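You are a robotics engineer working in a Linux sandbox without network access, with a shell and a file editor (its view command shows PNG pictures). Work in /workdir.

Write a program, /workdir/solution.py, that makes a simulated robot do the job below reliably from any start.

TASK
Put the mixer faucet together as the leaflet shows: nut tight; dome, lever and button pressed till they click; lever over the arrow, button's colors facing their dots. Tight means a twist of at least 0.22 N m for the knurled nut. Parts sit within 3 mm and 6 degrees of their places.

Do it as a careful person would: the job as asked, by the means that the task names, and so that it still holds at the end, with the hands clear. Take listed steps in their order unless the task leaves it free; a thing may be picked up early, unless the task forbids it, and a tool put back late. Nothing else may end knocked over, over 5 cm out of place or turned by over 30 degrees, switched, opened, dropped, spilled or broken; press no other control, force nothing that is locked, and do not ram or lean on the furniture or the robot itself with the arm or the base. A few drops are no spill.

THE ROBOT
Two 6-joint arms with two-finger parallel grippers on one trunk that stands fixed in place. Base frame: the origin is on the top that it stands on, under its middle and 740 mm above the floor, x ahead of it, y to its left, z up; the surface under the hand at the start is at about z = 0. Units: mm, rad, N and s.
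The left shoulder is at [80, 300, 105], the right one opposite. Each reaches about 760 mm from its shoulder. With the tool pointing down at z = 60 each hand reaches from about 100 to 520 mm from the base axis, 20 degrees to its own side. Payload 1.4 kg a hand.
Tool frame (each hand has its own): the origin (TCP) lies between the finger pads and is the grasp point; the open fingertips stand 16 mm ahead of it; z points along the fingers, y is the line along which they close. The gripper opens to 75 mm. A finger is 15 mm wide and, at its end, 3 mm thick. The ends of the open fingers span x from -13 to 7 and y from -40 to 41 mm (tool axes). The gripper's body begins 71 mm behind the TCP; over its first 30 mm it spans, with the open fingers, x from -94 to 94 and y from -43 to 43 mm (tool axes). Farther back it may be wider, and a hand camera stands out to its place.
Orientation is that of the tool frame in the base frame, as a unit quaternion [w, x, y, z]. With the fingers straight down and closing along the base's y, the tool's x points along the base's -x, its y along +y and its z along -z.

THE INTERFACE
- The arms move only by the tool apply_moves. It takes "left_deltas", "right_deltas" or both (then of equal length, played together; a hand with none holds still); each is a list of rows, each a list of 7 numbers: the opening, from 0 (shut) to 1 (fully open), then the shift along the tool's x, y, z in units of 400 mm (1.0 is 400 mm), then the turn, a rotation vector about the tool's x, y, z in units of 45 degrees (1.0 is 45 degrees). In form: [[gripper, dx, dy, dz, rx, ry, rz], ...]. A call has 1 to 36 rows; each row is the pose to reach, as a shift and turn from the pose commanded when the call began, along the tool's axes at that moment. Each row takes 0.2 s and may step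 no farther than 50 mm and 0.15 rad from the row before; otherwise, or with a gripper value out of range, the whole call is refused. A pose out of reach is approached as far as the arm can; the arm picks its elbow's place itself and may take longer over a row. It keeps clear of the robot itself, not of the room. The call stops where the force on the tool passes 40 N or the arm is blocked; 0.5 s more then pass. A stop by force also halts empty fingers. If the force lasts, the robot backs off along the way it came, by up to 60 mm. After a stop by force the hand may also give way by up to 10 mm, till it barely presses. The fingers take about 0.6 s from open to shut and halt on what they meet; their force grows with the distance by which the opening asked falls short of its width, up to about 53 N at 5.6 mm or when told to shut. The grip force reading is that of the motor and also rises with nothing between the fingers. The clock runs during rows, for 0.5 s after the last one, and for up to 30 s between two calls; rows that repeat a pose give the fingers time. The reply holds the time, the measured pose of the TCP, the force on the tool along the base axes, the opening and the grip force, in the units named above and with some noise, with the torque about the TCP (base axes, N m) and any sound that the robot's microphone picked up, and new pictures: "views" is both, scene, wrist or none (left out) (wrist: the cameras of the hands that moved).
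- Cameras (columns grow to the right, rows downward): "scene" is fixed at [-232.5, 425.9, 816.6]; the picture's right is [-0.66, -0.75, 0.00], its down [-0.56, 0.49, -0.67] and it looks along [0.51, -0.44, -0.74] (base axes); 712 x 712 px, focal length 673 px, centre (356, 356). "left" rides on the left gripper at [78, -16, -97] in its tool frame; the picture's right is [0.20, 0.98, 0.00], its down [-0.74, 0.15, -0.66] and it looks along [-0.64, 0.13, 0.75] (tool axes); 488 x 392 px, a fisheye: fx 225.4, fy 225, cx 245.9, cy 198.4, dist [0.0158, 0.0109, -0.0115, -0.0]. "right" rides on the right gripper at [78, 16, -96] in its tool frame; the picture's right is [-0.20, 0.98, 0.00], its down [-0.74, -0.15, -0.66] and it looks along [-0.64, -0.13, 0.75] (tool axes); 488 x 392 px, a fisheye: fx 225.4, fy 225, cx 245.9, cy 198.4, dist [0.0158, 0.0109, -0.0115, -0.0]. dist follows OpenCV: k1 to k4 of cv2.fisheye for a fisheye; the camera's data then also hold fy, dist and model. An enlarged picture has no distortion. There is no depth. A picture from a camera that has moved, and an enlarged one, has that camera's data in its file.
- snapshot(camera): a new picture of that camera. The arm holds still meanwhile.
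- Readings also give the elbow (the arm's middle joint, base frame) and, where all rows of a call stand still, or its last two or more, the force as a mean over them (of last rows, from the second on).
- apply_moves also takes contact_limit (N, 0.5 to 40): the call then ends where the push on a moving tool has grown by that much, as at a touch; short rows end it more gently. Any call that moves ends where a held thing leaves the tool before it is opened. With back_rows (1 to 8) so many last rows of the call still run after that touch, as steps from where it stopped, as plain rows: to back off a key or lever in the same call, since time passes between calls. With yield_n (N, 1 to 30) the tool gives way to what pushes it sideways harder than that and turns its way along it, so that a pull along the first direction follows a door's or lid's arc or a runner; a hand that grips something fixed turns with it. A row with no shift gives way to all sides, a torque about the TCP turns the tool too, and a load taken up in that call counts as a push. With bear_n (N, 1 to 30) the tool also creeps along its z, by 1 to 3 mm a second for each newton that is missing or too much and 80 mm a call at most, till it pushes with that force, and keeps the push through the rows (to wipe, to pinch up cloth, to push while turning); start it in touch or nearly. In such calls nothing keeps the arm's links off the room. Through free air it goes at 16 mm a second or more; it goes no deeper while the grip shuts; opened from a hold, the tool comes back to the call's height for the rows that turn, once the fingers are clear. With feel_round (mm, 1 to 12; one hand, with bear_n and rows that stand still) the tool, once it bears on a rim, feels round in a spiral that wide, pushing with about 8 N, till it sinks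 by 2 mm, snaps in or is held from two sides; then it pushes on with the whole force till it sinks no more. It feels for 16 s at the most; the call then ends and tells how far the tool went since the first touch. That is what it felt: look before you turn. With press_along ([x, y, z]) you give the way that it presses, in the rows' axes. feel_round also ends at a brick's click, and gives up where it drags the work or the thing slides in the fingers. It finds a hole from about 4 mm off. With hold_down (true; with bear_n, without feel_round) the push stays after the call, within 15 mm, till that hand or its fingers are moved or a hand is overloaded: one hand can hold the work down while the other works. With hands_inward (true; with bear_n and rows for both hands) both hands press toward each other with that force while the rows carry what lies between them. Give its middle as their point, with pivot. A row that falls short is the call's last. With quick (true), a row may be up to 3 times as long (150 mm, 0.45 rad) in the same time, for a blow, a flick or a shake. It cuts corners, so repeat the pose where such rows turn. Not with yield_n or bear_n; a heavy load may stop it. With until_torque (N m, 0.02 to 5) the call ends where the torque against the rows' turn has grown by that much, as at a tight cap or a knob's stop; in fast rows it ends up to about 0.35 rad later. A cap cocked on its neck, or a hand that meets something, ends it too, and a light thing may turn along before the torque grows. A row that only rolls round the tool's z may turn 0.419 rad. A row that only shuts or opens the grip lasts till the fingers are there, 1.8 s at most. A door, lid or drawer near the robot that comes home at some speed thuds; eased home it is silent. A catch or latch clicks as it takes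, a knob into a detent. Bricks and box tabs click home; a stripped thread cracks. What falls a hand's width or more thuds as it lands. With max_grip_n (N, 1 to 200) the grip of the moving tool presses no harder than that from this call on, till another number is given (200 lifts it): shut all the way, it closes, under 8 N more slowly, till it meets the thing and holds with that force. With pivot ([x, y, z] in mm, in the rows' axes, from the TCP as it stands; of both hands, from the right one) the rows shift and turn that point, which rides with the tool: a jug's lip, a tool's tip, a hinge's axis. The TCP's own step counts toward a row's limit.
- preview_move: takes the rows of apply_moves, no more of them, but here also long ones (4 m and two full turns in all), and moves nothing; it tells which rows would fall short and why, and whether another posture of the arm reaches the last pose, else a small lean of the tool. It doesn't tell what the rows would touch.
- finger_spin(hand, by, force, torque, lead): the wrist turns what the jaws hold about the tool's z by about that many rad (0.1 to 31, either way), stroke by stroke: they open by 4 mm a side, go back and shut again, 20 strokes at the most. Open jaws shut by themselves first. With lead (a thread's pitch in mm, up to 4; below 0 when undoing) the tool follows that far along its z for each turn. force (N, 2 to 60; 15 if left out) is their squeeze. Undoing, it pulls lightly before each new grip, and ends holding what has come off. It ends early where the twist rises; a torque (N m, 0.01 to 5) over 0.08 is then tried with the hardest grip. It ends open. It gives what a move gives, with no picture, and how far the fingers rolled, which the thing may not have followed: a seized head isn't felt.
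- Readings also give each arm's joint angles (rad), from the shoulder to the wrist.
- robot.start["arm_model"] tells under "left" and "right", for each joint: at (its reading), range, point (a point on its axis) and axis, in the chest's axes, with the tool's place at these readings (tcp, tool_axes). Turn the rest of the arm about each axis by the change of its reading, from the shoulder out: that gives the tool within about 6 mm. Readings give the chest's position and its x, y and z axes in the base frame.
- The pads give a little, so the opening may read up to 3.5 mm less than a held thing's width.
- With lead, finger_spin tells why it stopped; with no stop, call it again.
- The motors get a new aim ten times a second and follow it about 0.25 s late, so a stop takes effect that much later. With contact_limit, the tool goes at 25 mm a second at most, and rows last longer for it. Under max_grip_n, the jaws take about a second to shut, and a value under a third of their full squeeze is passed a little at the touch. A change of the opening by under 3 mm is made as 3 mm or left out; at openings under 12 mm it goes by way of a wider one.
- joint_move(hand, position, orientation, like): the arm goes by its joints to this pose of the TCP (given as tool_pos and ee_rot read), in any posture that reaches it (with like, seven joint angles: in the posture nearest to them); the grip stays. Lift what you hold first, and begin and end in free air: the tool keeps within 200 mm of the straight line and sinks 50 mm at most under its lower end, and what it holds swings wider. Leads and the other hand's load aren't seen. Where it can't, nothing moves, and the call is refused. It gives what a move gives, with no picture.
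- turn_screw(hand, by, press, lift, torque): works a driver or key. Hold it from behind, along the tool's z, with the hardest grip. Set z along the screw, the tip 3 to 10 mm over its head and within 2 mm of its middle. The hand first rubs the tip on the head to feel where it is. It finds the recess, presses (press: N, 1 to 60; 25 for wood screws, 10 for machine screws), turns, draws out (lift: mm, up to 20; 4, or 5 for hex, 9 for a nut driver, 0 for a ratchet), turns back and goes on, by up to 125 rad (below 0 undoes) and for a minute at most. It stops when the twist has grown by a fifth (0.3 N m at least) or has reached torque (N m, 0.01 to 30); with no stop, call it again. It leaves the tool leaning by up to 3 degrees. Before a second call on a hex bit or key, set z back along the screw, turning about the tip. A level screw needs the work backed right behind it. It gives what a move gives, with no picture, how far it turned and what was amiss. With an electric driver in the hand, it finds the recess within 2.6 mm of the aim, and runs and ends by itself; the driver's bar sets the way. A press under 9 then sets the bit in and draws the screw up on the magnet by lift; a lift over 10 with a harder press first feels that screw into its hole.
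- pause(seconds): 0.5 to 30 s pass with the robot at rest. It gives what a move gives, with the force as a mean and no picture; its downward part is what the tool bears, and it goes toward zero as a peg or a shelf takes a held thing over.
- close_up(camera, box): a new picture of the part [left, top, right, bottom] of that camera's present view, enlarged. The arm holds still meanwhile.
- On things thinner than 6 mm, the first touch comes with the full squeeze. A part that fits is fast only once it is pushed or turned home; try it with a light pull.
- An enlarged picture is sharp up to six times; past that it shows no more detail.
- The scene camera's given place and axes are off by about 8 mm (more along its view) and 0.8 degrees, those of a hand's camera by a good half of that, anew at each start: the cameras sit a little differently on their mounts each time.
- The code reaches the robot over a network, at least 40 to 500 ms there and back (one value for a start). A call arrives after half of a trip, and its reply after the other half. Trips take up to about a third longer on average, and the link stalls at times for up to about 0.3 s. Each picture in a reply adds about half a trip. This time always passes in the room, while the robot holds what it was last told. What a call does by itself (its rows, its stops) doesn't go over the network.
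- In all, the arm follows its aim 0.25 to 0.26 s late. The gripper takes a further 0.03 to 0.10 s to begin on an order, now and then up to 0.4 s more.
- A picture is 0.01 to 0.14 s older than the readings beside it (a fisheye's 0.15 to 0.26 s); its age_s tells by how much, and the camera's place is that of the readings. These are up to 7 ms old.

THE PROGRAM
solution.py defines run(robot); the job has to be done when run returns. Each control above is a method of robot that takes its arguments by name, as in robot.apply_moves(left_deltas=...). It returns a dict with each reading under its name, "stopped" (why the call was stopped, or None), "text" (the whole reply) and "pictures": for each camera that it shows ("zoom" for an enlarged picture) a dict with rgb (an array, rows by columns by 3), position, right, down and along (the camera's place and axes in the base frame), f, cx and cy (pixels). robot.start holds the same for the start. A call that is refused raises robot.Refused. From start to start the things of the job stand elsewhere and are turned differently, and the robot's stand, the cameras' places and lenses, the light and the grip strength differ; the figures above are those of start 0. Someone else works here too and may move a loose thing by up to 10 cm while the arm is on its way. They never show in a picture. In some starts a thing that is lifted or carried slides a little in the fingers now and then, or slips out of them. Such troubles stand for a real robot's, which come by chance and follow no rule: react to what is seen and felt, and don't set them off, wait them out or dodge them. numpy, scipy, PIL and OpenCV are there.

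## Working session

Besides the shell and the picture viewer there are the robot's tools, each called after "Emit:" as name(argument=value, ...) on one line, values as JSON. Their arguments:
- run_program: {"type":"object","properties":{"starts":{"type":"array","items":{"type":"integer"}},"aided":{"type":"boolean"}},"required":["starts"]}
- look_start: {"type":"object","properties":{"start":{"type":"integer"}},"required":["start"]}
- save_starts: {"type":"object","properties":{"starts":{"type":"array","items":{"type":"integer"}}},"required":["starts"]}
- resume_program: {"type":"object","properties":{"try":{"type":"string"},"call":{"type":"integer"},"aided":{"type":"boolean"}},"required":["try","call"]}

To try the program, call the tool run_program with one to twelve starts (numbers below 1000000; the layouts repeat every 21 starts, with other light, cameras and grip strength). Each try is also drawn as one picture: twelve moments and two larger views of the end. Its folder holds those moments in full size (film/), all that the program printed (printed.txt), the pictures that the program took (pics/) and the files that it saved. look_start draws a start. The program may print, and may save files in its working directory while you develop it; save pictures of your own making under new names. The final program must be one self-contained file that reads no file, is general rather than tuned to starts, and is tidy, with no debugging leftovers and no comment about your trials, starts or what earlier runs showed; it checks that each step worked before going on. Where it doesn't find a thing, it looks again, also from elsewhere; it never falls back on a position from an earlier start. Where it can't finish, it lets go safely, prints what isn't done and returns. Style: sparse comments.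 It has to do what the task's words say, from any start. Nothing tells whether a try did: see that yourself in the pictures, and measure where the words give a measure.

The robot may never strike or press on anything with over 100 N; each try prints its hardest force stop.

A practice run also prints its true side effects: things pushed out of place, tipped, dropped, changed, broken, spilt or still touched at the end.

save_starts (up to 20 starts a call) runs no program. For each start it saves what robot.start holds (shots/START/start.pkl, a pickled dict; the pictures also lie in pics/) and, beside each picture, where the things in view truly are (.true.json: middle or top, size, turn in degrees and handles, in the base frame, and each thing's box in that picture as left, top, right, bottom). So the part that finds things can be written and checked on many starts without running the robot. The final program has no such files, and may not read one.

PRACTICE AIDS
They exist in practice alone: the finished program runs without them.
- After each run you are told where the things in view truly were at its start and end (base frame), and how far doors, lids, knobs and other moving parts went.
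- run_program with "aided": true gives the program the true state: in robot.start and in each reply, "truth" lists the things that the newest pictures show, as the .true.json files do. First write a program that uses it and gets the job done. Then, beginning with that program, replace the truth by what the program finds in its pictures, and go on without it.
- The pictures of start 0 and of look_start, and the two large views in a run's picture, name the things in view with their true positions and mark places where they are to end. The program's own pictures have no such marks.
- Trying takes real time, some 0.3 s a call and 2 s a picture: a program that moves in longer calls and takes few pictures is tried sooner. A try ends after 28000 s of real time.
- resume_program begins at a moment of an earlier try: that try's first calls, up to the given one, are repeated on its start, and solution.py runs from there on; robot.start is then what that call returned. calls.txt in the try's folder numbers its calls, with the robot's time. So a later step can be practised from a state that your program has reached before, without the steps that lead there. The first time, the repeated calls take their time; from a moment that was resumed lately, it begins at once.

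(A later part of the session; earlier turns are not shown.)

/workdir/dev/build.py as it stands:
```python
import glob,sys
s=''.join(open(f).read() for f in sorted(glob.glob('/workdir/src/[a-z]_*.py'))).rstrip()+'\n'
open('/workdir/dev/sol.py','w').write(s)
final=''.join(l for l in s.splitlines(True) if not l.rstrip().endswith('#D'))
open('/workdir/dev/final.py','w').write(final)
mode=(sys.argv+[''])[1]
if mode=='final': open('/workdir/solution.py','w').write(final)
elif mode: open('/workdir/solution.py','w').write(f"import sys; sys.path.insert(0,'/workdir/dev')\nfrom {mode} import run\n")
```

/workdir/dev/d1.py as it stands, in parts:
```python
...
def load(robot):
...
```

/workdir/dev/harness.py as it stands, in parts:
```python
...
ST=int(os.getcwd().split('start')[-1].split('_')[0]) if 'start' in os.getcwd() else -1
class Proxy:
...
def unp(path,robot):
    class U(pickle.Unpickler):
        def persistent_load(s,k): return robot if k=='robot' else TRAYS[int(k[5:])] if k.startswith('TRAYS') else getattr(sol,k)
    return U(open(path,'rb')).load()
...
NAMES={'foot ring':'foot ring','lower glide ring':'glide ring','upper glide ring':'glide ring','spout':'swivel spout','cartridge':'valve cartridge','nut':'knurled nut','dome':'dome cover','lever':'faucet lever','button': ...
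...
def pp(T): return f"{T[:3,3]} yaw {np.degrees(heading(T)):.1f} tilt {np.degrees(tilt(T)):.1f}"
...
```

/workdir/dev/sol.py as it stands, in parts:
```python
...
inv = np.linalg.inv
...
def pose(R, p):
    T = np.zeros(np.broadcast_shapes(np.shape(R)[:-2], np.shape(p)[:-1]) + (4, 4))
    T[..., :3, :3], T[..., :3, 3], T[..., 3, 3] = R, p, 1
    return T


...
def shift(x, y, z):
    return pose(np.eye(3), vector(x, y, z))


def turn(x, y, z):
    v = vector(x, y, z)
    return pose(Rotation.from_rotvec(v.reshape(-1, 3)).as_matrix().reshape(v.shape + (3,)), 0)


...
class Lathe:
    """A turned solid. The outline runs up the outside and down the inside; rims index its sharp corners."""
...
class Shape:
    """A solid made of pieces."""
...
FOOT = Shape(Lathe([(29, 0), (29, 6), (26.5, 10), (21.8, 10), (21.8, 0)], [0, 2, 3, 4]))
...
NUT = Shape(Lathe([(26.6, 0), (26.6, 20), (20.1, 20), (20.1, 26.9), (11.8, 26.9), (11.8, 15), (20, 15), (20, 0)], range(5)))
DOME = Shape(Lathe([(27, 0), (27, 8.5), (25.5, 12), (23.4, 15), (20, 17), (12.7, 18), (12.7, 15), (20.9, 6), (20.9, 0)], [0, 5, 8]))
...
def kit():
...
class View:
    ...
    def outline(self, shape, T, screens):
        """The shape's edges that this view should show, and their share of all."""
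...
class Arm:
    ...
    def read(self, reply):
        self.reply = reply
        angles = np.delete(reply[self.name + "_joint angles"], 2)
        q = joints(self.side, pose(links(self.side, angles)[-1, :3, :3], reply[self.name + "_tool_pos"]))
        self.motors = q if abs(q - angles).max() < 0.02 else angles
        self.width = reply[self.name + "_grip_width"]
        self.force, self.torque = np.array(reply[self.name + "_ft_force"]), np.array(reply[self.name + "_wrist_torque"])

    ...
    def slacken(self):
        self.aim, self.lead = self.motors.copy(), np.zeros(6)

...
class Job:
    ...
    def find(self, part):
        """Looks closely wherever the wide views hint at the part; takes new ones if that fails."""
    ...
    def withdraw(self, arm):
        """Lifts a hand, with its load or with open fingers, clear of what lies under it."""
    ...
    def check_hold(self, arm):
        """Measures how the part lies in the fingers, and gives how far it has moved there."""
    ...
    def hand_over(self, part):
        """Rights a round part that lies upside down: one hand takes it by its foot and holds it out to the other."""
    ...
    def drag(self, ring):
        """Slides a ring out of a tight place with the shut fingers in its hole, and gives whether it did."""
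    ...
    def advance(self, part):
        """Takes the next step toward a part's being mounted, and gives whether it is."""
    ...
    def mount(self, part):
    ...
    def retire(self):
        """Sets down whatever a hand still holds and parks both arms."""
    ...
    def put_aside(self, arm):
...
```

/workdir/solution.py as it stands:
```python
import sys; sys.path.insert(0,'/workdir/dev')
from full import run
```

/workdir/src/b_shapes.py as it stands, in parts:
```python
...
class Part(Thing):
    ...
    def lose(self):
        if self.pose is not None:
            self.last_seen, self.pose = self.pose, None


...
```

```bash
cd /workdir; head -60 runs/045_start66/log.txt | cut -c1-200
```

```text
restored /workdir/runs/044_start66/ck_1097.7.pkl
dome right 6.8 spare 15 h 5.0 [ -0.   -0.  124.5] yaw 30.0 tilt 0.0 lean 29.0
  pre #0 dome: [  58.85 -376.53    4.11] yaw -34.7 tilt 0.8 score 0.69
  pre #1 dome: [  58.53 -376.55    3.93] yaw -34.7 tilt 0.3 score 0.75
  pre #2 dome: [  58.8  -376.55    4.23] yaw -34.7 tilt 0.2 score 0.80
  grasp miss [ 0.13 -0.03  0.12] width 52.4 [ 0.2 -0.6  2.3]
   [424] stopped in row 6 (right hand): the held thing left the tool; the commanded pose is now the measured one
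dome: the dome slipped out
   weigh 0.85 [0.84] [ 0.27  0.07 -0.43] [ -0.04  -0.26 -21.09]
  find #3 dome: [  70.91 -340.      8.86] yaw -53.8 tilt 11.0 score 0.82
   weigh 0.36 [0.4] [-0.11  0.6   0.88] [ -4.16   1.3  -17.88]
  find #4 dome: [  68.08 -339.41   19.03] yaw 70.2 tilt 175.3 score 0.42
dome right 4.9 spare 15 h 5.0 [  0.   -0.  124.5] yaw -60.0 tilt 0.0 lean 29.0
  pre #5 dome: [  71.35 -338.14    8.73] yaw -53.7 tilt 10.4 score 0.83
  pre #6 dome: [  70.92 -338.27    8.96] yaw -53.6 tilt 10.0 score 0.85
  pre #7 dome: [  70.96 -338.82    9.06] yaw -53.7 tilt 10.3 score 0.90
  grasp miss [-0.15 -0.04 -0.43] width 52.0 [-0.1  0.6  0.2]
   weigh 0.88 [0.88] [ 0.16  0.24 -0.13] [ 0.15 -0.03 -0.07]
  hand #8 dome: [ -1.33  -0.51 176.64] yaw -59.7 tilt 1.7 score 0.88
   moved in hand [-0.23 -0.17  1.01] [ 1.81  1.02 -0.02]
== CKPT call 444 t=1171.9 real=59 wait=44 pics=9 rss=219 hover dome
  trim [ 0.5   0.65 -0.27]
   weigh 0.91 [0.91] [-0.07 -0.06  0.07] [0.09 0.03 1.41]
  hand #9 dome: [ -0.1    0.71 144.17] yaw -60.0 tilt 0.3 score 0.91
   moved in hand [-0.36 -0.4   0.13] [-0.06  0.18  0.  ]
  settle [-0.54 -0.39 -1.09] [ -0.04   0.26 132.64] yaw -59.7 tilt 0.1
    slide 126.6 [  0.61   0.24 130.88] yaw -59.8 tilt 0.3 [ 0.1 -0.1  2.8]
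    wiggle 0 [2. 0.] 5.0 [0. 0.] [  0.89  -0.38 130.51] yaw -59.9 tilt 0.5 [-1.3 -1.7 -0.2]
    wiggle 1 [-1.94  0.92] 6.1 [0.48 0.31] [ -1.71   1.81 129.44] yaw -60.3 tilt 0.9 [ 2.2  0.2 -0.2]
    wiggle 2 [ 1.46 -1.78] 5.9 [0.56 0.24] [  0.88  -1.11 127.79] yaw -59.6 tilt 1.3 [-1.   1.1  1.1]
    slide 123.2 [  0.03   0.67 125.86] yaw -59.9 tilt 0.4 [0.5 0.8 2.9]
   weigh 0.87 [0.87, 0.87] [ 0.03  0.44 -0.23] [0.21 0.07 1.01]
  seat #10 dome: [  0.08  -0.06 126.  ] yaw -59.2 tilt 0.3 score 0.87
  push 3 [ -0.19   0.21 141.67] [-0.47  0.48  0.06] [ 0.1 -0.4  1.8] 28.9
  push 7 [ -0.41  -0.05 141.24] [-0.75  0.57  0.02] [0.6 1.3 5. ] 28.9
  push 11 [ -0.5   -0.46 140.74] [-0.77  0.55  0.07] [ 0.3 -0.2  8.1] 28.9
  push 15 [ -1.1   -0.79 140.04] [-0.88  0.54  0.02] [ 1.9 -0.4 13.9] 28.9
  push 19 [ -1.93  -1.85 139.39] [-1.09  0.74 -0.01] [ 0.6  0.1 16.1] 28.9
   [481] heard: snap
  push 23 [ -2.16  -2.3  138.03] [-1.25  0.97 -0.01] [-0.5 -0.4 17.6] 28.9
   weigh 0.88 [0.88, 0.89] [-0.03 -0.    0.02] [ 0.08  0.11 -5.5 ]
  seat #11 dome: [ -0.17   0.13 124.71] yaw -65.5 tilt 0.3 score 0.88
  truth [('me cover', [315.0, -113.0, 134.0], -115.0, 0), ('et block', [315.0, -113.0, 61.0], -90.0, 0)]
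== CKPT call 484 t=1236.8 real=130 wait=107 pics=16 rss=219 done dome
lever right 3.3 spare 15 h 10.0 [ -0.    0.  143.5] yaw -0.0 tilt 0.0 lean 29.0
  pre #12 lever: [ -36.77 -297.57    3.01] yaw 89.9 tilt 0.9 score 0.83
  pre #13 lever: [ -36.89 -299.35    3.93] yaw 89.9 tilt 0.5 score 0.92
  pre #14 lever: [ -36.6  -299.36    4.  ] yaw 89.9 tilt 0.4 score 0.94
  grasp miss [-0.46  0.46 -1.34] width 33.3 [-0.4  0.6  1. ]
   weigh 0.91 [0.91] [-0.04  0.02  0.01] [-0.    0.03 -0.03]
  hand #15 lever: [ -0.52  -0.08 173.35] yaw 0.1 tilt 1.6 score 0.91
   moved in hand [ 0.68  0.68 -0.53] [ 0.13  0.36 -0.04]
== CKPT call 503 t=1276.1 real=159 wait=131 pics=20 rss=219 hover lever
  trim [-0.02  1.03 -0.34]
   weigh 0.91 [0.91] [ 0.11 -0.06 -0.01] [-0.11 -0.09  0.1 ]
  hand #16 lever: [ -0.63  -0.13 173.35] yaw 0.1 tilt 1.6 score 0.91
   moved in hand [-0.01 -0.05  0.01] [ 0.01  0.02 -0.02]
  settle [-0.23 -0.04 -0.5 ] [ -0.24   0.99 162.16] yaw 0.1 tilt 0.3
    slide 156.2 [  0.25   1.01 157.  ] yaw 0.1 tilt 0.4 [ 1.5  1.6 -0.5]
    slide 148.0 [  0.65  -0.02 147.94] yaw -0.3 tilt 0.3 [ 0.6  1.8 -0.4]
```

View /workdir/runs/045_start66/film.png

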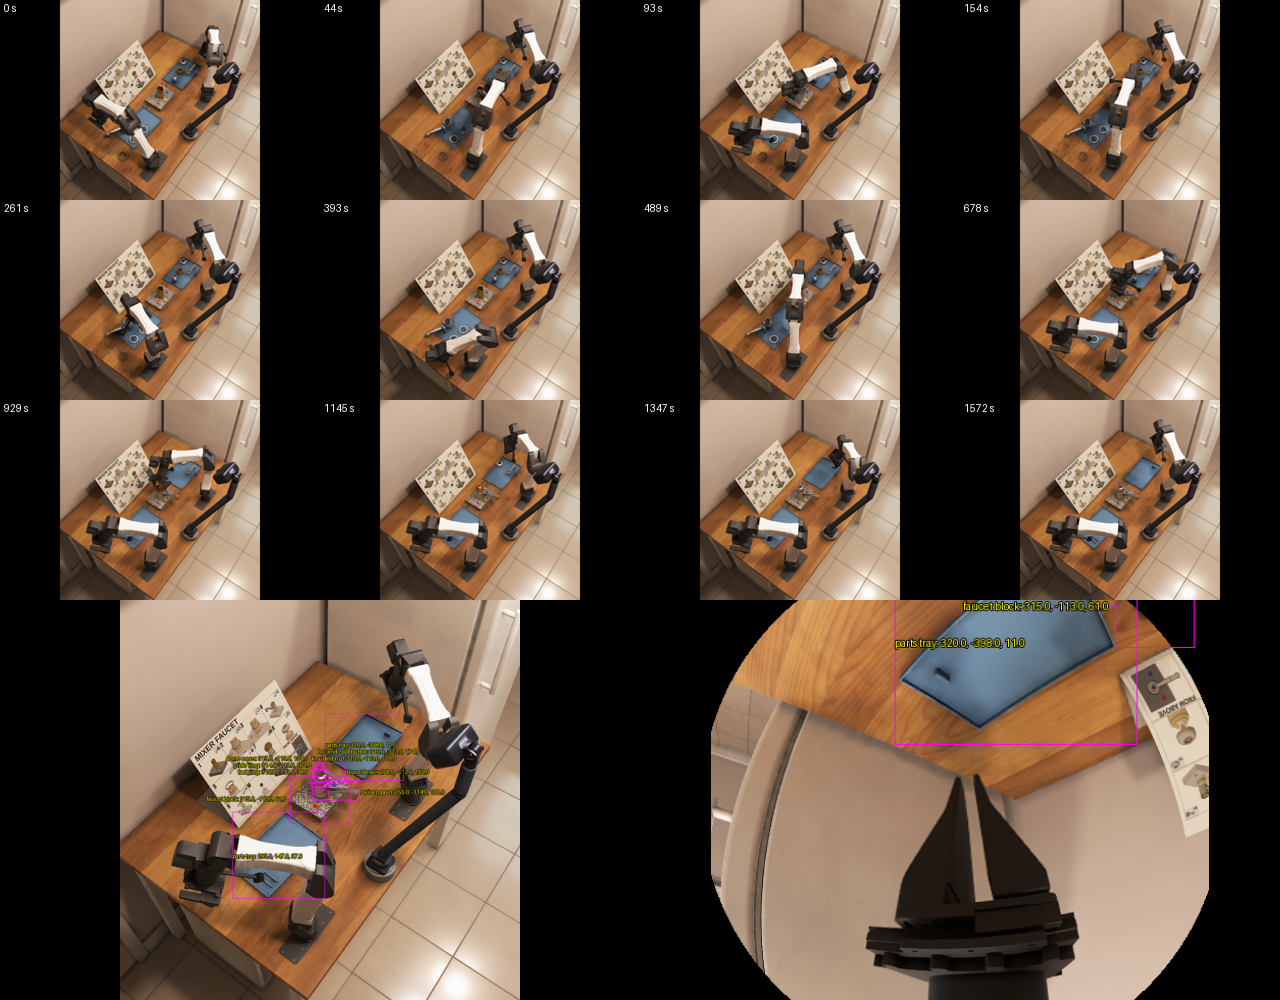

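```bash
cd /workdir/dev; cat > h3.py <<'E'
from harness import *
import traceback
def run(robot):
    robot=Proxy(robot); robot.n,job=unp('/workdir/runs/044_start66/ck_1097.7.pkl',robot); robot.n=424
    for p,q in zip(job.parts,kit()):
        if p not in job.done:
            for k,v in vars(q).items():
                if k!='pose': setattr(p,k,v)
    for a in job.arms:
        if a.name+'_tool_pos' in robot.start: a.read(robot.start); a.slacken()
    job.arms[1].opening=0; job.arms[0].opening=job.arms[0].width
    p=job.parts[6]; p.lose(); h=job.hand_over
    def ho(part):
        robot.snapshot(camera='scene'); h(part); robot.snapshot(camera='scene')
    job.hand_over=ho; tk=job.take
    def take(*a):
        tk(*a); robot.snapshot(camera='scene')
    job.take=take
    try: job.mount(p)
    except Exception: traceback.print_exc(file=sys.stdout)
    job.retire()
E
python3 build.py h3; sed -n 420,428p ../runs/044_start66/calls.txt | cut -c1-150
```

```text
420 1119.9 s apply_moves
421 1121.3 s apply_moves
422 1123.3 s apply_moves
423 1126.2 s apply_moves
424 1128.4 s apply_moves
425 1129.9 s apply_moves
426 1134.8 s apply_moves
427 1135.3 s close_up
428 1144.2 s apply_moves
```

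Emit:
resume_program(try="044_start66", call=424, aided=true)

```text
start 66: the program ran to its end; ended at 1259 s after 54 calls; force stops 0; side effects: none; picture: runs/046_start66/film.png
truly, at the start (base frame, mm): foot ring middle [247.0, 360.0, 6.0], turned -166.0 degrees; glide ring middle [261.0, 237.0, 15.0], turned -94.0 degrees; glide ring middle [254.0, 149.0, 15.0], turned -94.0 degrees; swivel spout middle [374.0, 232.0, 31.0], turned 155.0 degrees; valve cartridge middle [321.0, -295.0, 42.0], turned 83.0 degrees; knurled nut middle [339.0, -394.0, 18.0], turned -177.0 degrees; dome cover middle [373.0, -489.0, 13.0], turned -123.0 degrees; faucet lever middle [278.0, -451.0, 19.0], turned 0.0 degrees; hot and cold button middle [226.0, -447.0, 7.0], turned 46.0 degrees; parts tray middle [296.0, 146.0, 37.0], turned -94.0 degrees; parts tray middle [320.0, -398.0, 11.0], turned -90.0 degrees; leaflet middle [560.0, -61.0, 133.0], turned -89.0 degrees; faucet block middle [315.0, -113.0, 61.0], turned -90.0 degrees
truly, at the end (base frame, mm): foot ring middle [315.0, -113.0, 38.0], turned 149.0 degrees; glide ring middle [314.0, -114.0, 101.0], turned -149.0 degrees; swivel spout middle [255.0, -114.0, 100.0], turned -89.0 degrees; valve cartridge middle [314.0, -113.0, 123.0], turned -91.0 degrees; knurled nut middle [315.0, -113.0, 118.0], turned -152.0 degrees; dome cover middle [282.0, 66.0, 13.0], turned -73.0 degrees; faucet lever middle [278.0, -451.0, 19.0], turned 0.0 degrees; hot and cold button middle [226.0, -447.0, 7.0], turned 46.0 degrees; parts tray middle [320.0, -398.0, 11.0], turned -90.0 degrees; parts tray middle [295.0, 147.0, 37.0], turned -94.0 degrees; faucet block middle [315.0, -113.0, 61.0],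 turned -90.0 degrees
```

```bash
cd /workdir; cat runs/046_start66/log.txt | cut -c1-220; ls runs/046_start66/pics | head -40
```

```text
   weigh 0.36 [0.88, 0.87] [ 1.49 -2.42  0.17] [ 7.49  5.06 -0.48]
  seat #0 dome: [ -0.46  -2.8  129.29] yaw -38.3 tilt 10.9 score 0.88
   weigh 0.32 [0.84, 0.85] [ 0.93 -1.66  0.58] [  7.53   5.92 -10.03]
  seat #1 dome: [ -0.53  -2.54 129.29] yaw -47.9 tilt 11.2 score 0.85
   weigh 0.39 [0.82, 0.82] [ 1.56 -1.66  4.96] [ 8.63  5.72 -0.48]
  seat #2 dome: [ -0.55  -2.57 129.25] yaw -38.3 tilt 11.3 score 0.82
   weigh 0.4 [0.86, 0.86] [ 1.71 -2.75 -0.03] [ 7.73  5.4  -1.17]
  seat #3 dome: [ -0.45  -3.02 129.05] yaw -39.5 tilt 11.1 score 0.86
   weigh 0.36 [0.82, 0.82] [ 1.15 -1.82  0.48] [ 7.55  5.8  -0.49]
  seat #4 dome: [ -0.67  -2.34 129.35] yaw -38.8 tilt 11.3 score 0.82
   weigh 0.37 [0.82, 0.82] [ 1.27 -1.53  5.38] [ 7.76  6.19 -1.29]
  seat #5 dome: [ -0.63  -2.49 129.26] yaw -39.5 tilt 11.3 score 0.82
dome right 5.5 spare 15 h 5.0 [  0.    0.  124.5] yaw -90.0 tilt 0.0 lean 29.0
  pre #6 dome: [ -1.09  -1.32 129.31] yaw -39.6 tilt 11.3 score 0.89
  pre #7 dome: [ -1.29  -1.63 128.91] yaw -39.6 tilt 11.1 score 0.88
  pre #8 dome: [ -0.6   -2.29 128.97] yaw -39.6 tilt 11.2 score 0.92
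  grasp miss [-0.72  0.21  0.44] width 52.7 [-0.6 -1.4  1.7]
   weigh 0.9 [0.9] [-0.03  0.03 -0.01] [-0.    0.07 -0.04]
  hand #9 dome: [  0.92   1.43 177.59] yaw -90.1 tilt 0.5 score 0.90
   moved in hand [-1.11  1.03 -0.07] [ 0.3  0.5 -0. ]
== CKPT call 467 t=1230.9 real=88 wait=61 pics=18 rss=213 hover dome
Traceback (most recent call last):
  File "/workdir/dev/h3.py", line 19, in run
    try: job.mount(p)
         ~~~~~~~~~^^^
  File "/workdir/dev/sol.py", line 1809, in mount
    if self.advance(part):
       ~~~~~~~~~~~~^^^^^^
  File "/workdir/dev/sol.py", line 1795, in advance
    self.move_part(part)
    ~~~~~~~~~~~~~~^^^^^^
  File "/workdir/dev/sol.py", line 1589, in move_part
    checkpoint(self, "hover " + part.name)  #D
    ~~~~~~~~~~^^^^^^^^^^^^^^^^^^^^^^^^^^^^
  File "/workdir/dev/harness.py", line 107, in checkpoint
    save(job,label)
    ~~~~^^^^^^^^^^^
  File "/workdir/dev/harness.py", line 34, in save
    P(open(f'ck_{r.t:.1f}.pkl','wb')).dump((r.n,job))
    ~~~~~~~~~~~~~~~~~~~~~~~~~~~~~~~~~~~~~~^^^^^^^^^^^
AttributeError: Can't get local object 'run.<locals>.ho'
479_zoom.json
479_zoom.png
482_zoom.json
482_zoom.png
483_zoom.json
483_zoom.png
486_zoom.json
486_zoom.png
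487_zoom.json
487_zoom.png
489_zoom.json
489_zoom.png
490_zoom.json
490_zoom.png
492_zoom.json
492_zoom.png
493_zoom.json
493_zoom.png
495_zoom.json
495_zoom.png
496_zoom.json
496_zoom.png
498_zoom.json
498_zoom.png
499_zoom.json
499_zoom.png
504_zoom.json
504_zoom.png
506_zoom.json
506_zoom.png
509_zoom.json
509_zoom.png
519_scene.json
519_scene.png
522_zoom.json
522_zoom.png
```

```bash
cd /workdir; head -12 runs/046_start66/calls.txt | cut -c1-150; sed -n 420,432p runs/046_start66/calls.txt | cut -c1-150; sed -n 405,412p runs/044_start66/calls.txt; ls runs/046_start66 runs/046_start66/film; cat runs/046_start66/printed.txt | head
```

```text
1 3.4 s apply_moves
2 7.3 s apply_moves
3 7.8 s close_up
4 14.9 s apply_moves
5 15.3 s close_up
6 19.5 s apply_moves
7 19.9 s close_up
8 23.0 s apply_moves
9 23.4 s close_up
10 29.6 s apply_moves
11 30.0 s close_up
12 33.8 s apply_moves
420 1119.9 s apply_moves
421 1121.3 s apply_moves
422 1123.3 s apply_moves
423 1126.2 s apply_moves
424 1131.6 s apply_moves
425 1133.1 s apply_moves
426 1137.8 s apply_moves
427 1138.2 s close_up
428 1144.2 s apply_moves
429 1150.6 s apply_moves
430 1151.0 s close_up
431 1151.8 s close_up
432 1156.2 s apply_moves
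405 1092.4 s apply_moves
406 1095.1 s apply_moves
407 1097.7 s apply_moves
408 1098.0 s close_up
409 1098.8 s close_up
410 1101.8 s preview_move
411 1102.4 s preview_move
412 1108.1 s apply_moves
runs/046_start66:
calls.txt
ck_1230.9.pkl
film
film.png
log.txt
pics
printed.txt
solution.py
v_000.pkl
v_000_seat.jpg
v_001.pkl
v_001_seat.jpg
v_002.pkl
v_002_seat.jpg
v_003.pkl
v_003_seat.jpg
v_004.pkl
v_004_seat.jpg
v_005.pkl
v_005_seat.jpg
v_006.pkl
v_006_pre.jpg
v_007.pkl
v_007_pre.jpg
v_008.pkl
v_008_pre.jpg
v_009.pkl
v_009_hand.jpg

runs/046_start66/film:
00_1095s.png
01_1095s.png
02_1156s.png
03_1156s.png
04_1156s.png
05_1218s.png
06_1218s.png
07_1224s.png
08_1224s.png
09_1224s.png
10_1259s.png
11_1259s.png
```

View /workdir/runs/046_start66/film.png

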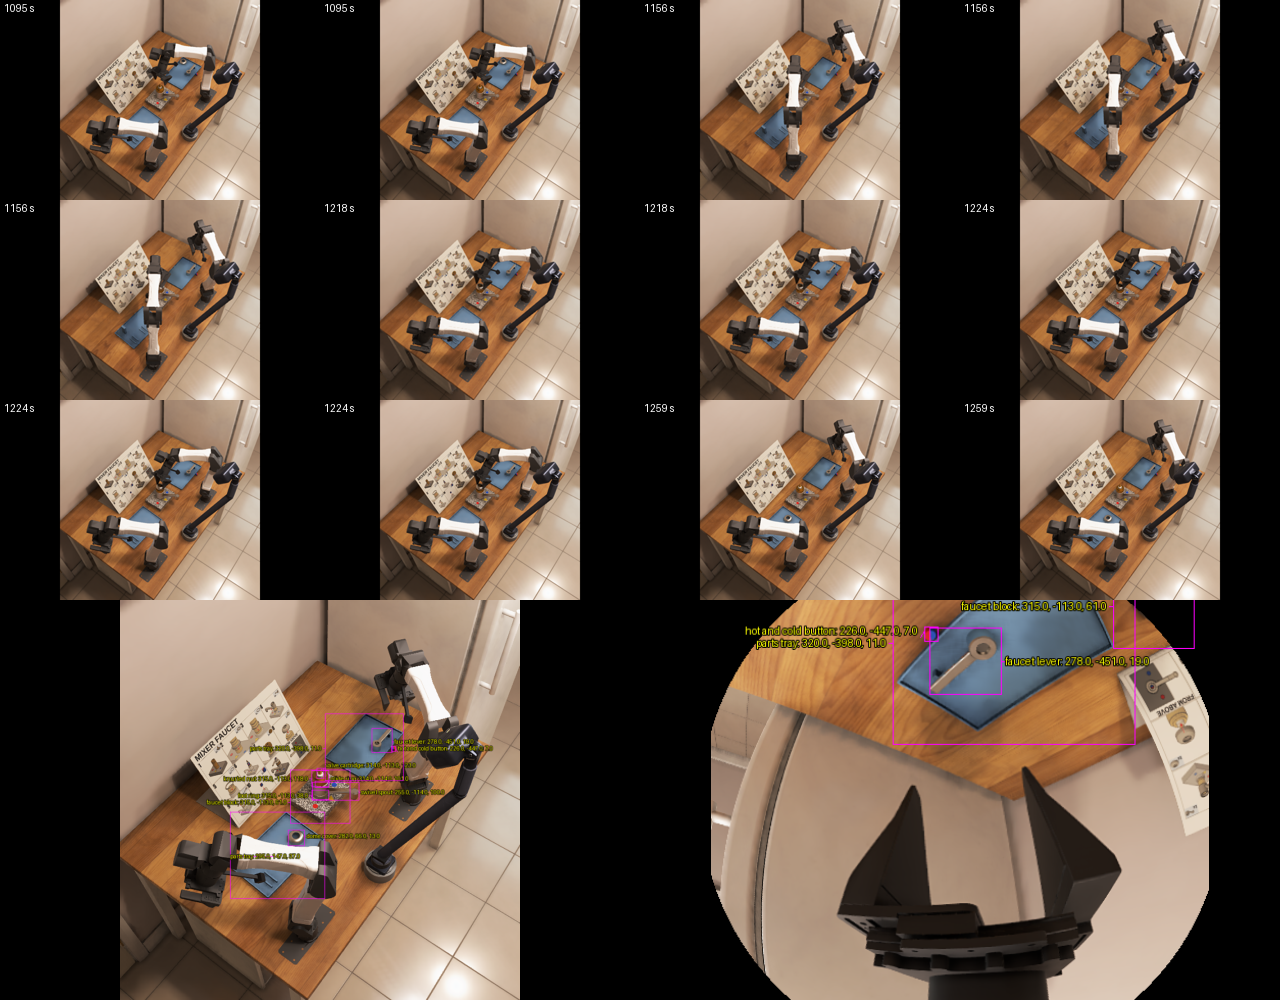

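```bash
cd /workdir/dev; cat > h4.py <<'E'
"""hand-over test: turn parts over on purpose, then let the program right them"""
from d1 import *
def flipped(part):
    L=part.shape.pieces[0]; H=L.outline[:,1].max(); F=shift(0,0,H)@turn(np.pi,0,0)
    q=copy.copy(part); q.shape=Shape(Lathe(L.outline,L.rims,F)); q.pose=part.pose@inv(F); q.failed_grasps=[]
    q.grips={DOME:{9:0},FOOT:{1:0},NUT:{12:0}}[part.shape]; q.waists={DOME:(12,),FOOT:(9,),NUT:(16,)}[part.shape]
    return q
def run(robot):
    robot=Proxy(robot); job=load(robot); tk=job.take
    def take(*a):
        tk(*a)
        if all(a.load for a in job.arms): robot.snapshot(camera='scene')
    job.take=take
    for i in {26:[6,0,5],31:[0,5,6],35:[5,6,0],40:[6,5,0],29:[0,6,5]}[ST]:
        part=job.parts[i]
        try:
            if part.shape is not NUT: job.drag(part)
            if part.pose is None: job.find(part)
            q=flipped(part); job.parts[i]=q
            for k in range(3):
                try: job.hand_over(q); break
                except Trouble as e:
                    print('TROUBLE setup',e)
                    for a in job.arms: job.withdraw(a)
                    if q.pose is None: job.find(q)
            for a in job.arms: job.put_aside(a)
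            job.parts[i]=part; part.pose=q.pose@shift(0,0,10); part.lose(); print('SETUP DONE',part.name,robot.t)
            for k in range(8):
                try:
                    if part.pose is not None and not part.fallen and any(a.load for a in job.arms): break
                    if part.pose is None: job.find(part); print('FOUND',pp(part.pose),[(t['centre'],t['yaw'],t['tilt']) for t in robot.truth or [] if t['name']==NAMES[part.name]])
                    if not part.fallen: break
                    job.advance(part)
                except Trouble as e: print('TROUBLE',e)
            for a in job.arms:
                if a.load: job.check_hold(a); job.put_aside(a)
            part.lose(); job.find(part); print('RESULT',part.name,k,pp(part.pose),[(t['centre'],t['yaw'],t['tilt']) for t in robot.truth or [] if t['name']==NAMES[part.name]])
        except Exception: traceback.print_exc(file=sys.stdout); job.retire(); job.parts[i]=part
    job.retire()
E
python3 build.py h4
```

```text
(no output)
```

Emit:
run_program(starts=[26,31], aided=true)

```text
start 26: the program ran to its end; ended at 389 s after 164 calls; force stops 0; side effects: none; picture: runs/047_start26/film.png
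truly, at the start (base frame, mm): foot ring middle [184.0, 225.0, 6.0], turned -69.0 degrees; glide ring middle [294.0, 380.0, 15.0], turned -90.0 degrees; glide ring middle [293.0, 292.0, 15.0], turned -90.0 degrees; swivel spout middle [377.0, 307.0, 57.0], turned 180.0 degrees; valve cartridge middle [302.0, -189.0, 42.0], turned 145.0 degrees; knurled nut middle [357.0, -277.0, 18.0], turned -162.0 degrees; dome cover middle [376.0, -400.0, 13.0], turned 89.0 degrees; faucet lever middle [273.0, -371.0, 15.0], turned -70.0 degrees; hot and cold button middle [173.0, -227.0, 7.0], turned -64.0 degrees; parts tray middle [335.0, 292.0, 37.0], turned -90.0 degrees; parts tray middle [320.0, -298.0, 11.0], turned -90.0 degrees; leaflet middle [556.0, -89.0, 133.0], turned -79.0 degrees; faucet block middle [315.0, -13.0, 61.0], turned -90.0 degrees
truly, at the end (base frame, mm): foot ring middle [184.0, 225.0, 6.0], turned -69.0 degrees; glide ring middle [294.0, 380.0, 15.0], turned -90.0 degrees; glide ring middle [293.0, 292.0, 15.0], turned -90.0 degrees; swivel spout middle [377.0, 307.0, 57.0], turned 180.0 degrees; valve cartridge middle [302.0, -189.0, 42.0], turned 145.0 degrees; knurled nut middle [191.0, -12.0, 14.0], turned -99.0 degrees; dome cover middle [367.0, -372.0, 13.0], turned 86.0 degrees; faucet lever middle [273.0, -371.0, 15.0], turned -70.0 degrees; hot and cold button middle [173.0, -227.0, 7.0], turned -64.0 degrees; parts tray middle [335.0, 292.0, 37.0], turned -90.0 degrees; parts tray middle [320.0, -298.0, 11.0], turned -90.0 degrees

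start 31: the program ran to its end; ended at 492 s after 207 calls; force stops 0; side effects: none; picture: runs/047_start31/film.png
truly, at the start (base frame, mm): foot ring middle [137.0, 199.0, 6.0], turned -52.0 degrees; glide ring middle [278.0, 260.0, 15.0], turned -90.0 degrees; glide ring middle [278.0, 172.0, 15.0], turned -90.0 degrees; swivel spout middle [341.0, 52.0, 31.0], turned 65.0 degrees; valve cartridge middle [372.0, -313.0, 42.0], turned -94.0 degrees; knurled nut middle [319.0, -377.0, 18.0], turned -87.0 degrees; dome cover middle [322.0, -472.0, 13.0], turned -48.0 degrees; faucet lever middle [229.0, -450.0, 12.0], turned 23.0 degrees; hot and cold button middle [296.0, -300.0, 11.0], turned 4.0 degrees; parts tray middle [320.0, 172.0, 37.0], turned -90.0 degrees; parts tray middle [325.0, -398.0, 11.0], turned -94.0 degrees; leaflet middle [561.0, -179.0, 133.0], turned -93.0 degrees; faucet block middle [315.0, -113.0, 61.0], turned -90.0 degrees
truly, at the end (base frame, mm): foot ring middle [137.0, 199.0, 6.0], turned -52.0 degrees; glide ring middle [278.0, 260.0, 15.0], turned -90.0 degrees; glide ring middle [278.0, 172.0, 15.0], turned -90.0 degrees; swivel spout middle [341.0, 52.0, 31.0], turned 65.0 degrees; valve cartridge middle [372.0, -313.0, 42.0], turned -94.0 degrees; knurled nut middle [205.0, -7.0, 14.0], turned -126.0 degrees; dome cover middle [190.0, -112.0, 9.0], turned 9.0 degrees; faucet lever middle [229.0, -450.0, 12.0], turned 23.0 degrees; hot and cold button middle [296.0, -300.0, 11.0], turned 4.0 degrees; parts tray middle [325.0, -398.0, 11.0], turned -94.0 degrees; parts tray middle [320.0, 172.0, 37.0], turned -90.0 degrees; faucet block middle [315.0, -113.0, 61.0], turned -90.0 degrees; leaflet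 middle [561.0, -179.0, 133.0], turned -93.0 degrees
```

```bash
cd /workdir; for s in 26 31; do grep -v "weigh\|moved" runs/047_start$s/log.txt | cut -c1-200 | head -70; echo; done
```

```text
  pre #0 dome: [  60.11 -388.04    3.26] yaw -40.1 tilt 1.1 score 0.77
  pre #1 dome: [  60.51 -387.92    3.64] yaw -40.1 tilt 1.1 score 0.78
  pre #2 dome: [  60.63 -388.24    3.82] yaw -40.1 tilt 1.0 score 0.81
  grasp miss [-0.46  0.34 -1.11] width 0.0 [-0.3 -0.3  0.9]
  find #3 dome: [  51.53 -360.92    3.  ] yaw 1.7 tilt 1.2 score 0.83
TROUBLE setup no hand can turn the dome over
  find #4 dome: [  50.88 -362.27   21.41] yaw -155.5 tilt 179.0 score 0.87
TROUBLE setup no hand can turn the dome over
  find #5 dome: [  50.79 -360.73   21.24] yaw -25.8 tilt 178.9 score 0.86
TROUBLE setup no hand can turn the dome over
  find #6 dome: [  51.02 -360.75   21.38] yaw -48.7 tilt 179.0 score 0.87
SETUP DONE dome 61.4
  find #7 dome: [  51.24 -361.17    2.81] yaw -151.8 tilt 1.1 score 0.84
FOUND [  51.24 -361.17    2.81] yaw -151.8 tilt 1.1 [([367.0, -372.0, 13.0], 86.0, 0)]
  find #8 dome: [  51.09 -360.75    3.11] yaw -67.5 tilt 1.1 score 0.87
RESULT dome 0 [  51.09 -360.75    3.11] yaw -67.5 tilt 1.1 [([367.0, -372.0, 13.0], 86.0, 0)]
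TROUBLE setup no hand can turn the foot ring over
  find #9 foot ring: [-132.45  238.84   11.23] yaw 13.9 tilt 179.9 score 0.82
  find #10 foot ring: [-132.46  238.74    1.35] yaw 179.1 tilt 0.2 score 0.61
TROUBLE setup no hand can turn the foot ring over
  find #11 foot ring: [-131.75  238.5    11.16] yaw 39.2 tilt 179.9 score 0.84
  find #12 foot ring: [-132.07  237.2     2.7 ] yaw 55.5 tilt 0.4 score 0.57
TROUBLE setup no hand can turn the foot ring over
  find #13 foot ring: [-131.16  238.59   10.89] yaw 0.6 tilt 179.8 score 0.83
  find #14 foot ring: [-131.77  238.11    1.92] yaw 77.1 tilt 0.2 score 0.62
SETUP DONE foot ring 118.1
  find #15 foot ring: [-131.19  238.62    1.29] yaw 128.6 tilt 0.1 score 0.85
FOUND [-131.19  238.62    1.29] yaw 128.6 tilt 0.1 [([184.0, 225.0, 6.0], -69.0, 0)]
  find #16 foot ring: [-131.87  239.23    1.37] yaw 112.2 tilt 0.1 score 0.83
RESULT foot ring 0 [-131.87  239.23    1.37] yaw 112.2 tilt 0.1 [([184.0, 225.0, 6.0], -69.0, 0)]
  pre #17 nut: [  41.32 -265.49   31.01] yaw -90.2 tilt 179.3 score 0.70
  pre #18 nut: [  39.84 -265.72   29.69] yaw -90.2 tilt 179.4 score 0.72
  pre #19 nut: [  41.56 -265.4    30.6 ] yaw -90.2 tilt 179.2 score 0.72
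  grasp miss [-0.11 -0.04 -0.  ] width 53.2 [1.2 0.7 2.5]
  hand #20 nut: [  39.87 -265.23   77.05] yaw -90.2 tilt 178.3 score 0.70
TROUBLE setup the hands cannot meet
  hand #21 nut: [  37.32 -265.17   80.26] yaw -90.1 tilt 179.6 score 0.68
  pre #22 nut: [-65.18  19.2  299.4 ] yaw -34.1 tilt 74.5 score 0.55
  pre #23 nut: [-65.68  18.18 299.14] yaw -34.0 tilt 75.5 score 0.48
TROUBLE setup the nut is no longer there
  hand #24 nut: [-63.96  21.33 299.75] yaw -38.3 tilt 72.6 score 0.71
  pre #25 nut: [-104.64   31.11  303.8 ] yaw 149.6 tilt 74.2 score 0.55
  pre #26 nut: [-104.65   30.08  304.  ] yaw 148.3 tilt 73.0 score 0.55
  pre #27 nut: [-103.87   30.12  304.07] yaw 146.5 tilt 72.1 score 0.60
  grasp miss [ 0.39 -0.65 -0.1 ] width 53.2 [-0.5  0.  -0.2]
SETUP DONE nut 263.1
  find #28 nut: [-123.29   -0.87   26.77] yaw 23.0 tilt 179.3 score 0.67
FOUND [-123.29   -0.87   26.77] yaw 23.0 tilt 179.3 [([193.0, -14.0, 14.0], -158.0, 180)]
  pre #29 nut: [-122.34   -0.6    27.03] yaw 23.0 tilt 178.1 score 0.63
  pre #30 nut: [-121.56   -2.76   27.93] yaw 23.0 tilt 178.0 score 0.60
  pre #31 nut: [-121.26   -0.37   26.17] yaw 23.0 tilt 179.0 score 0.66
  grasp miss [-0.62 -1.02 -1.76] width 53.5 [-0.5  0.6  1. ]
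  hand #32 nut: [-122.77   -2.37   76.77] yaw 22.8 tilt 178.5 score 0.70
  pre #33 nut: [-99.61  29.25 316.38] yaw 47.7 tilt 68.0 score 0.61
  pre #34 nut: [-100.16   28.57  315.87] yaw 46.8 tilt 68.6 score 0.56
  pre #35 nut: [-99.97  28.5  315.5 ] yaw 48.4 tilt 67.1 score 0.63
  grasp miss [ 0.95  0.1  -0.21] width 53.2 [-0.7 -1.7  0.9]
  hand #36 nut: [-98.27  29.51 314.1 ] yaw 48.2 tilt 67.3 score 0.70
  find #37 nut: [-123.77    0.7    -0.86] yaw -148.9 tilt 0.9 score 0.73
RESULT nut 1 [-123.77    0.7    -0.86] yaw -148.9 tilt 0.9 [([191.0, -12.0, 14.0], -99.0, 0)]

TROUBLE setup no hand can turn the foot ring over
  find #0 foot ring: [-177.21  311.95   10.28] yaw 59.3 tilt 179.8 score 0.82
  find #1 foot ring: [-177.19  311.47    0.82] yaw 129.4 tilt 0.1 score 0.56
TROUBLE setup no hand can turn the foot ring over
  find #2 foot ring: [-178.9   312.03   10.69] yaw 45.6 tilt 179.7 score 0.80
  find #3 foot ring: [-178.87  310.68    2.45] yaw 100.6 tilt 0.6 score 0.55
TROUBLE setup no hand can turn the foot ring over
  find #4 foot ring: [-179.34  312.44   10.64] yaw 82.8 tilt 179.8 score 0.83
  find #5 foot ring: [-178.99  311.5     1.9 ] yaw 168.2 tilt 0.3 score 0.57
SETUP DONE foot ring 55.5
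  find #6 foot ring: [-178.68  311.88    0.42] yaw -174.8 tilt 0.1 score 0.81
FOUND [-178.68  311.88    0.42] yaw -174.8 tilt 0.1 [([137.0, 199.0, 6.0], -52.0, 0)]
  find #7 foot ring: [-179.05  312.03    0.6 ] yaw 146.6 tilt 0.2 score 0.81
RESULT foot ring 0 [-179.05  312.03    0.6 ] yaw 146.6 tilt 0.2 [([137.0, 199.0, 6.0], -52.0, 0)]
  pre #8 nut: [   3.19 -264.53   30.63] yaw -107.9 tilt 179.2 score 0.71
  pre #9 nut: [   3.   -264.39   31.04] yaw -107.9 tilt 179.4 score 0.73
  pre #10 nut: [   3.14 -264.52   30.72] yaw -107.9 tilt 179.3 score 0.76
  grasp miss [ 0.19 -0.04  0.08] width 53.3 [-0.3  0.   2.1]
  hand #11 nut: [   0.75 -263.38   77.52] yaw -107.8 tilt 178.5 score 0.72
  pre #12 nut: [-42.45  74.34 311.6 ] yaw 172.6 tilt 76.1 score 0.58
  pre #13 nut: [-42.52  73.16 310.95] yaw 173.4 tilt 71.2 score 0.58
  pre #14 nut: [-42.94  74.1  309.89] yaw 173.2 tilt 70.9 score 0.60
  grasp miss [ 0.29 -0.17 -0.02] width 52.6 [ 0.2 -0.5  1.2]
SETUP DONE nut 183.3
  find #15 nut: [-113.14  107.34   30.28] yaw -148.3 tilt 178.3 score 0.69
FOUND [-113.14  107.34   30.28] yaw -148.3 tilt 178.3 [([205.0, -7.0, 14.0], -141.0, 180)]
  pre #16 nut: [-110.99  105.52   27.26] yaw -148.4 tilt 178.3 score 0.63
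  pre #17 nut: [-109.83  104.47   25.2 ] yaw -148.3 tilt 177.0 score 0.61
  pre #18 nut: [-109.19  105.62   25.9 ] yaw -148.3 tilt 179.1 score 0.70
  grasp miss [0.26 0.82 1.05] width 52.6 [-0.2  0.2  1.6]
  hand #19 nut: [-108.9   103.2    79.34] yaw -148.2 tilt 179.1 score 0.69
  pre #20 nut: [-105.11   91.11  311.44] yaw 177.9 tilt 70.4 score 0.63
  pre #21 nut: [-105.17   89.36  311.94] yaw 176.9 tilt 72.2 score 0.63
  pre #22 nut: [-104.7    89.68  311.24] yaw 177.5 tilt 70.6 score 0.67
  grasp miss [-0.79 -0.21 -0.81] width 52.9 [ 1.7  0.2 -0.2]
  hand #23 nut: [-105.84   89.3   310.7 ] yaw 176.2 tilt 73.4 score 0.71
  find #24 nut: [-110.39  105.15   -0.99] yaw -77.6 tilt 1.1 score 0.76
RESULT nut 1 [-110.39  105.15   -0.99] yaw -77.6 tilt 1.1 [([205.0, -7.0, 14.0], -126.0, 0)]
  pre #25 dome: [   6.89 -358.12   21.39] yaw -86.2 tilt 179.5 score 0.70
  pre #26 dome: [   6.65 -358.38   21.7 ] yaw -86.2 tilt 179.3 score 0.75
  pre #27 dome: [   6.66 -358.72   21.87] yaw -86.2 tilt 179.3 score 0.80
  grasp miss [ 0.08 -0.08  0.38] width 52.2 [ 0.7 -0.8  2.3]
  hand #28 dome: [   6.22 -357.98   78.43] yaw -86.3 tilt 179.2 score 0.86
  pre #29 dome: [-74.37  91.38 316.77] yaw -56.0 tilt 69.2 score 0.74
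  pre #30 dome: [-74.65  91.58 316.21] yaw -56.5 tilt 68.9 score 0.69
  pre #31 dome: [-73.23  92.22 315.8 ] yaw -56.4 tilt 68.9 score 0.69
  grasp miss [ 0.13  0.66 -0.14] width 52.2 [-0.6 -0.9  0.5]
SETUP DONE dome 383.5
  find #32 dome: [-125.88  181.71   17.72] yaw 75.7 tilt 179.7 score 0.79
FOUND [-125.88  181.71   17.72] yaw 75.7 tilt 179.7 [([189.0, 69.0, 10.0], -58.0, 180)]
  pre #33 dome: [-125.54  181.49   17.13] yaw 75.7 tilt 179.8 score 0.81
  pre #34 dome: [-125.07  181.59   16.76] yaw 75.7 tilt 179.9 score 0.78
  pre #35 dome: [-125.05  181.44   17.17] yaw 75.7 tilt 179.9 score 0.77
  grasp miss [-0.6   0.2  -1.49] width 52.9 [-0.2 -0.5  1.2]
  hand #36 dome: [-127.21  184.4    79.85] yaw 75.7 tilt 178.8 score 0.67
  pre #37 dome: [  1.55 159.9  323.6 ] yaw -5.7 tilt 71.2 score 0.85
  pre #38 dome: [  1.05 160.16 323.63] yaw -4.7 tilt 71.9 score 0.81
  pre #39 dome: [  1.58 159.86 323.1 ] yaw -5.0 tilt 71.7 score 0.75
  grasp miss [ 0.47 -0.12  1.92] width 52.9 [1.6 0.5 0.1]
  hand #40 dome: [  3.02 159.8  322.87] yaw -4.9 tilt 71.7 score 0.77
  find #41 dome: [-123.88    0.14   -0.45] yaw -32.1 tilt 0.6 score 0.66
RESULT dome 1 [-123.88    0.14   -0.45] yaw -32.1 tilt 0.6 [([190.0, -112.0, 9.0], 9.0, 0)]
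```

```bash
cd /workdir/dev; cat w8.py; python3 w8.py 047_start26/v_028 047_start26/v_031 047_start26/v_023 047_start31/v_035; ls ../runs/047_start31/pics/*scene.png
```

```text
from harness import *
out=[]
for f in sys.argv[1:]:
    d=pickle.load(open('/workdir/runs/'+f+'.pkl','rb')); v=unpack(d[2]); p=[p for p in kit() if p.name==d[1]][0]; T=d[3]
    T,s=fit([v],p.shape,T,[.05]*3+[2]*3); print(f,round(s,2),round(d[4],2),pp(T))
    uv=v.pixel(at(T,p.shape.skin)); c=uv.mean(0); r=np.ptp(uv,axis=0).max()*.65; z=500/(2*r)
    M=np.array([[z,0,250-z*c[0]],[0,z,250-z*c[1]]]); im=cv2.warpAffine(v.rgb,M,(500,500),flags=cv2.INTER_CUBIC); im2=im.copy()
    for u in v.pixel(at(T,p.shape.edges(at(inv(T),v.eye))[0])): cv2.circle(im2,tuple(np.round(M@[*u,1]).astype(int).tolist()),1,(0,255,0),-1)
    out.append(np.vstack([im,im2]))
cv2.imwrite('/tmp/m.jpg',np.hstack(out)[...,::-1])
047_start26/v_028 0.64 0.67 [-122.91   -1.3    26.04] yaw 23.0 tilt 179.0
047_start26/v_031 0.64 0.66 [-121.34   -0.33   26.34] yaw 23.0 tilt 178.8
047_start26/v_023 0.29 0.48 [-65.59  21.65 298.5 ] yaw -32.6 tilt 76.4
047_start31/v_035 0.77 0.77 [-125.01  181.45   17.1 ] yaw 75.7 tilt 179.9
../runs/047_start31/pics/000_scene.png
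../runs/047_start31/pics/068_scene.png
../runs/047_start31/pics/123_scene.png
../runs/047_start31/pics/174_scene.png
../runs/047_start31/pics/219_scene.png
```

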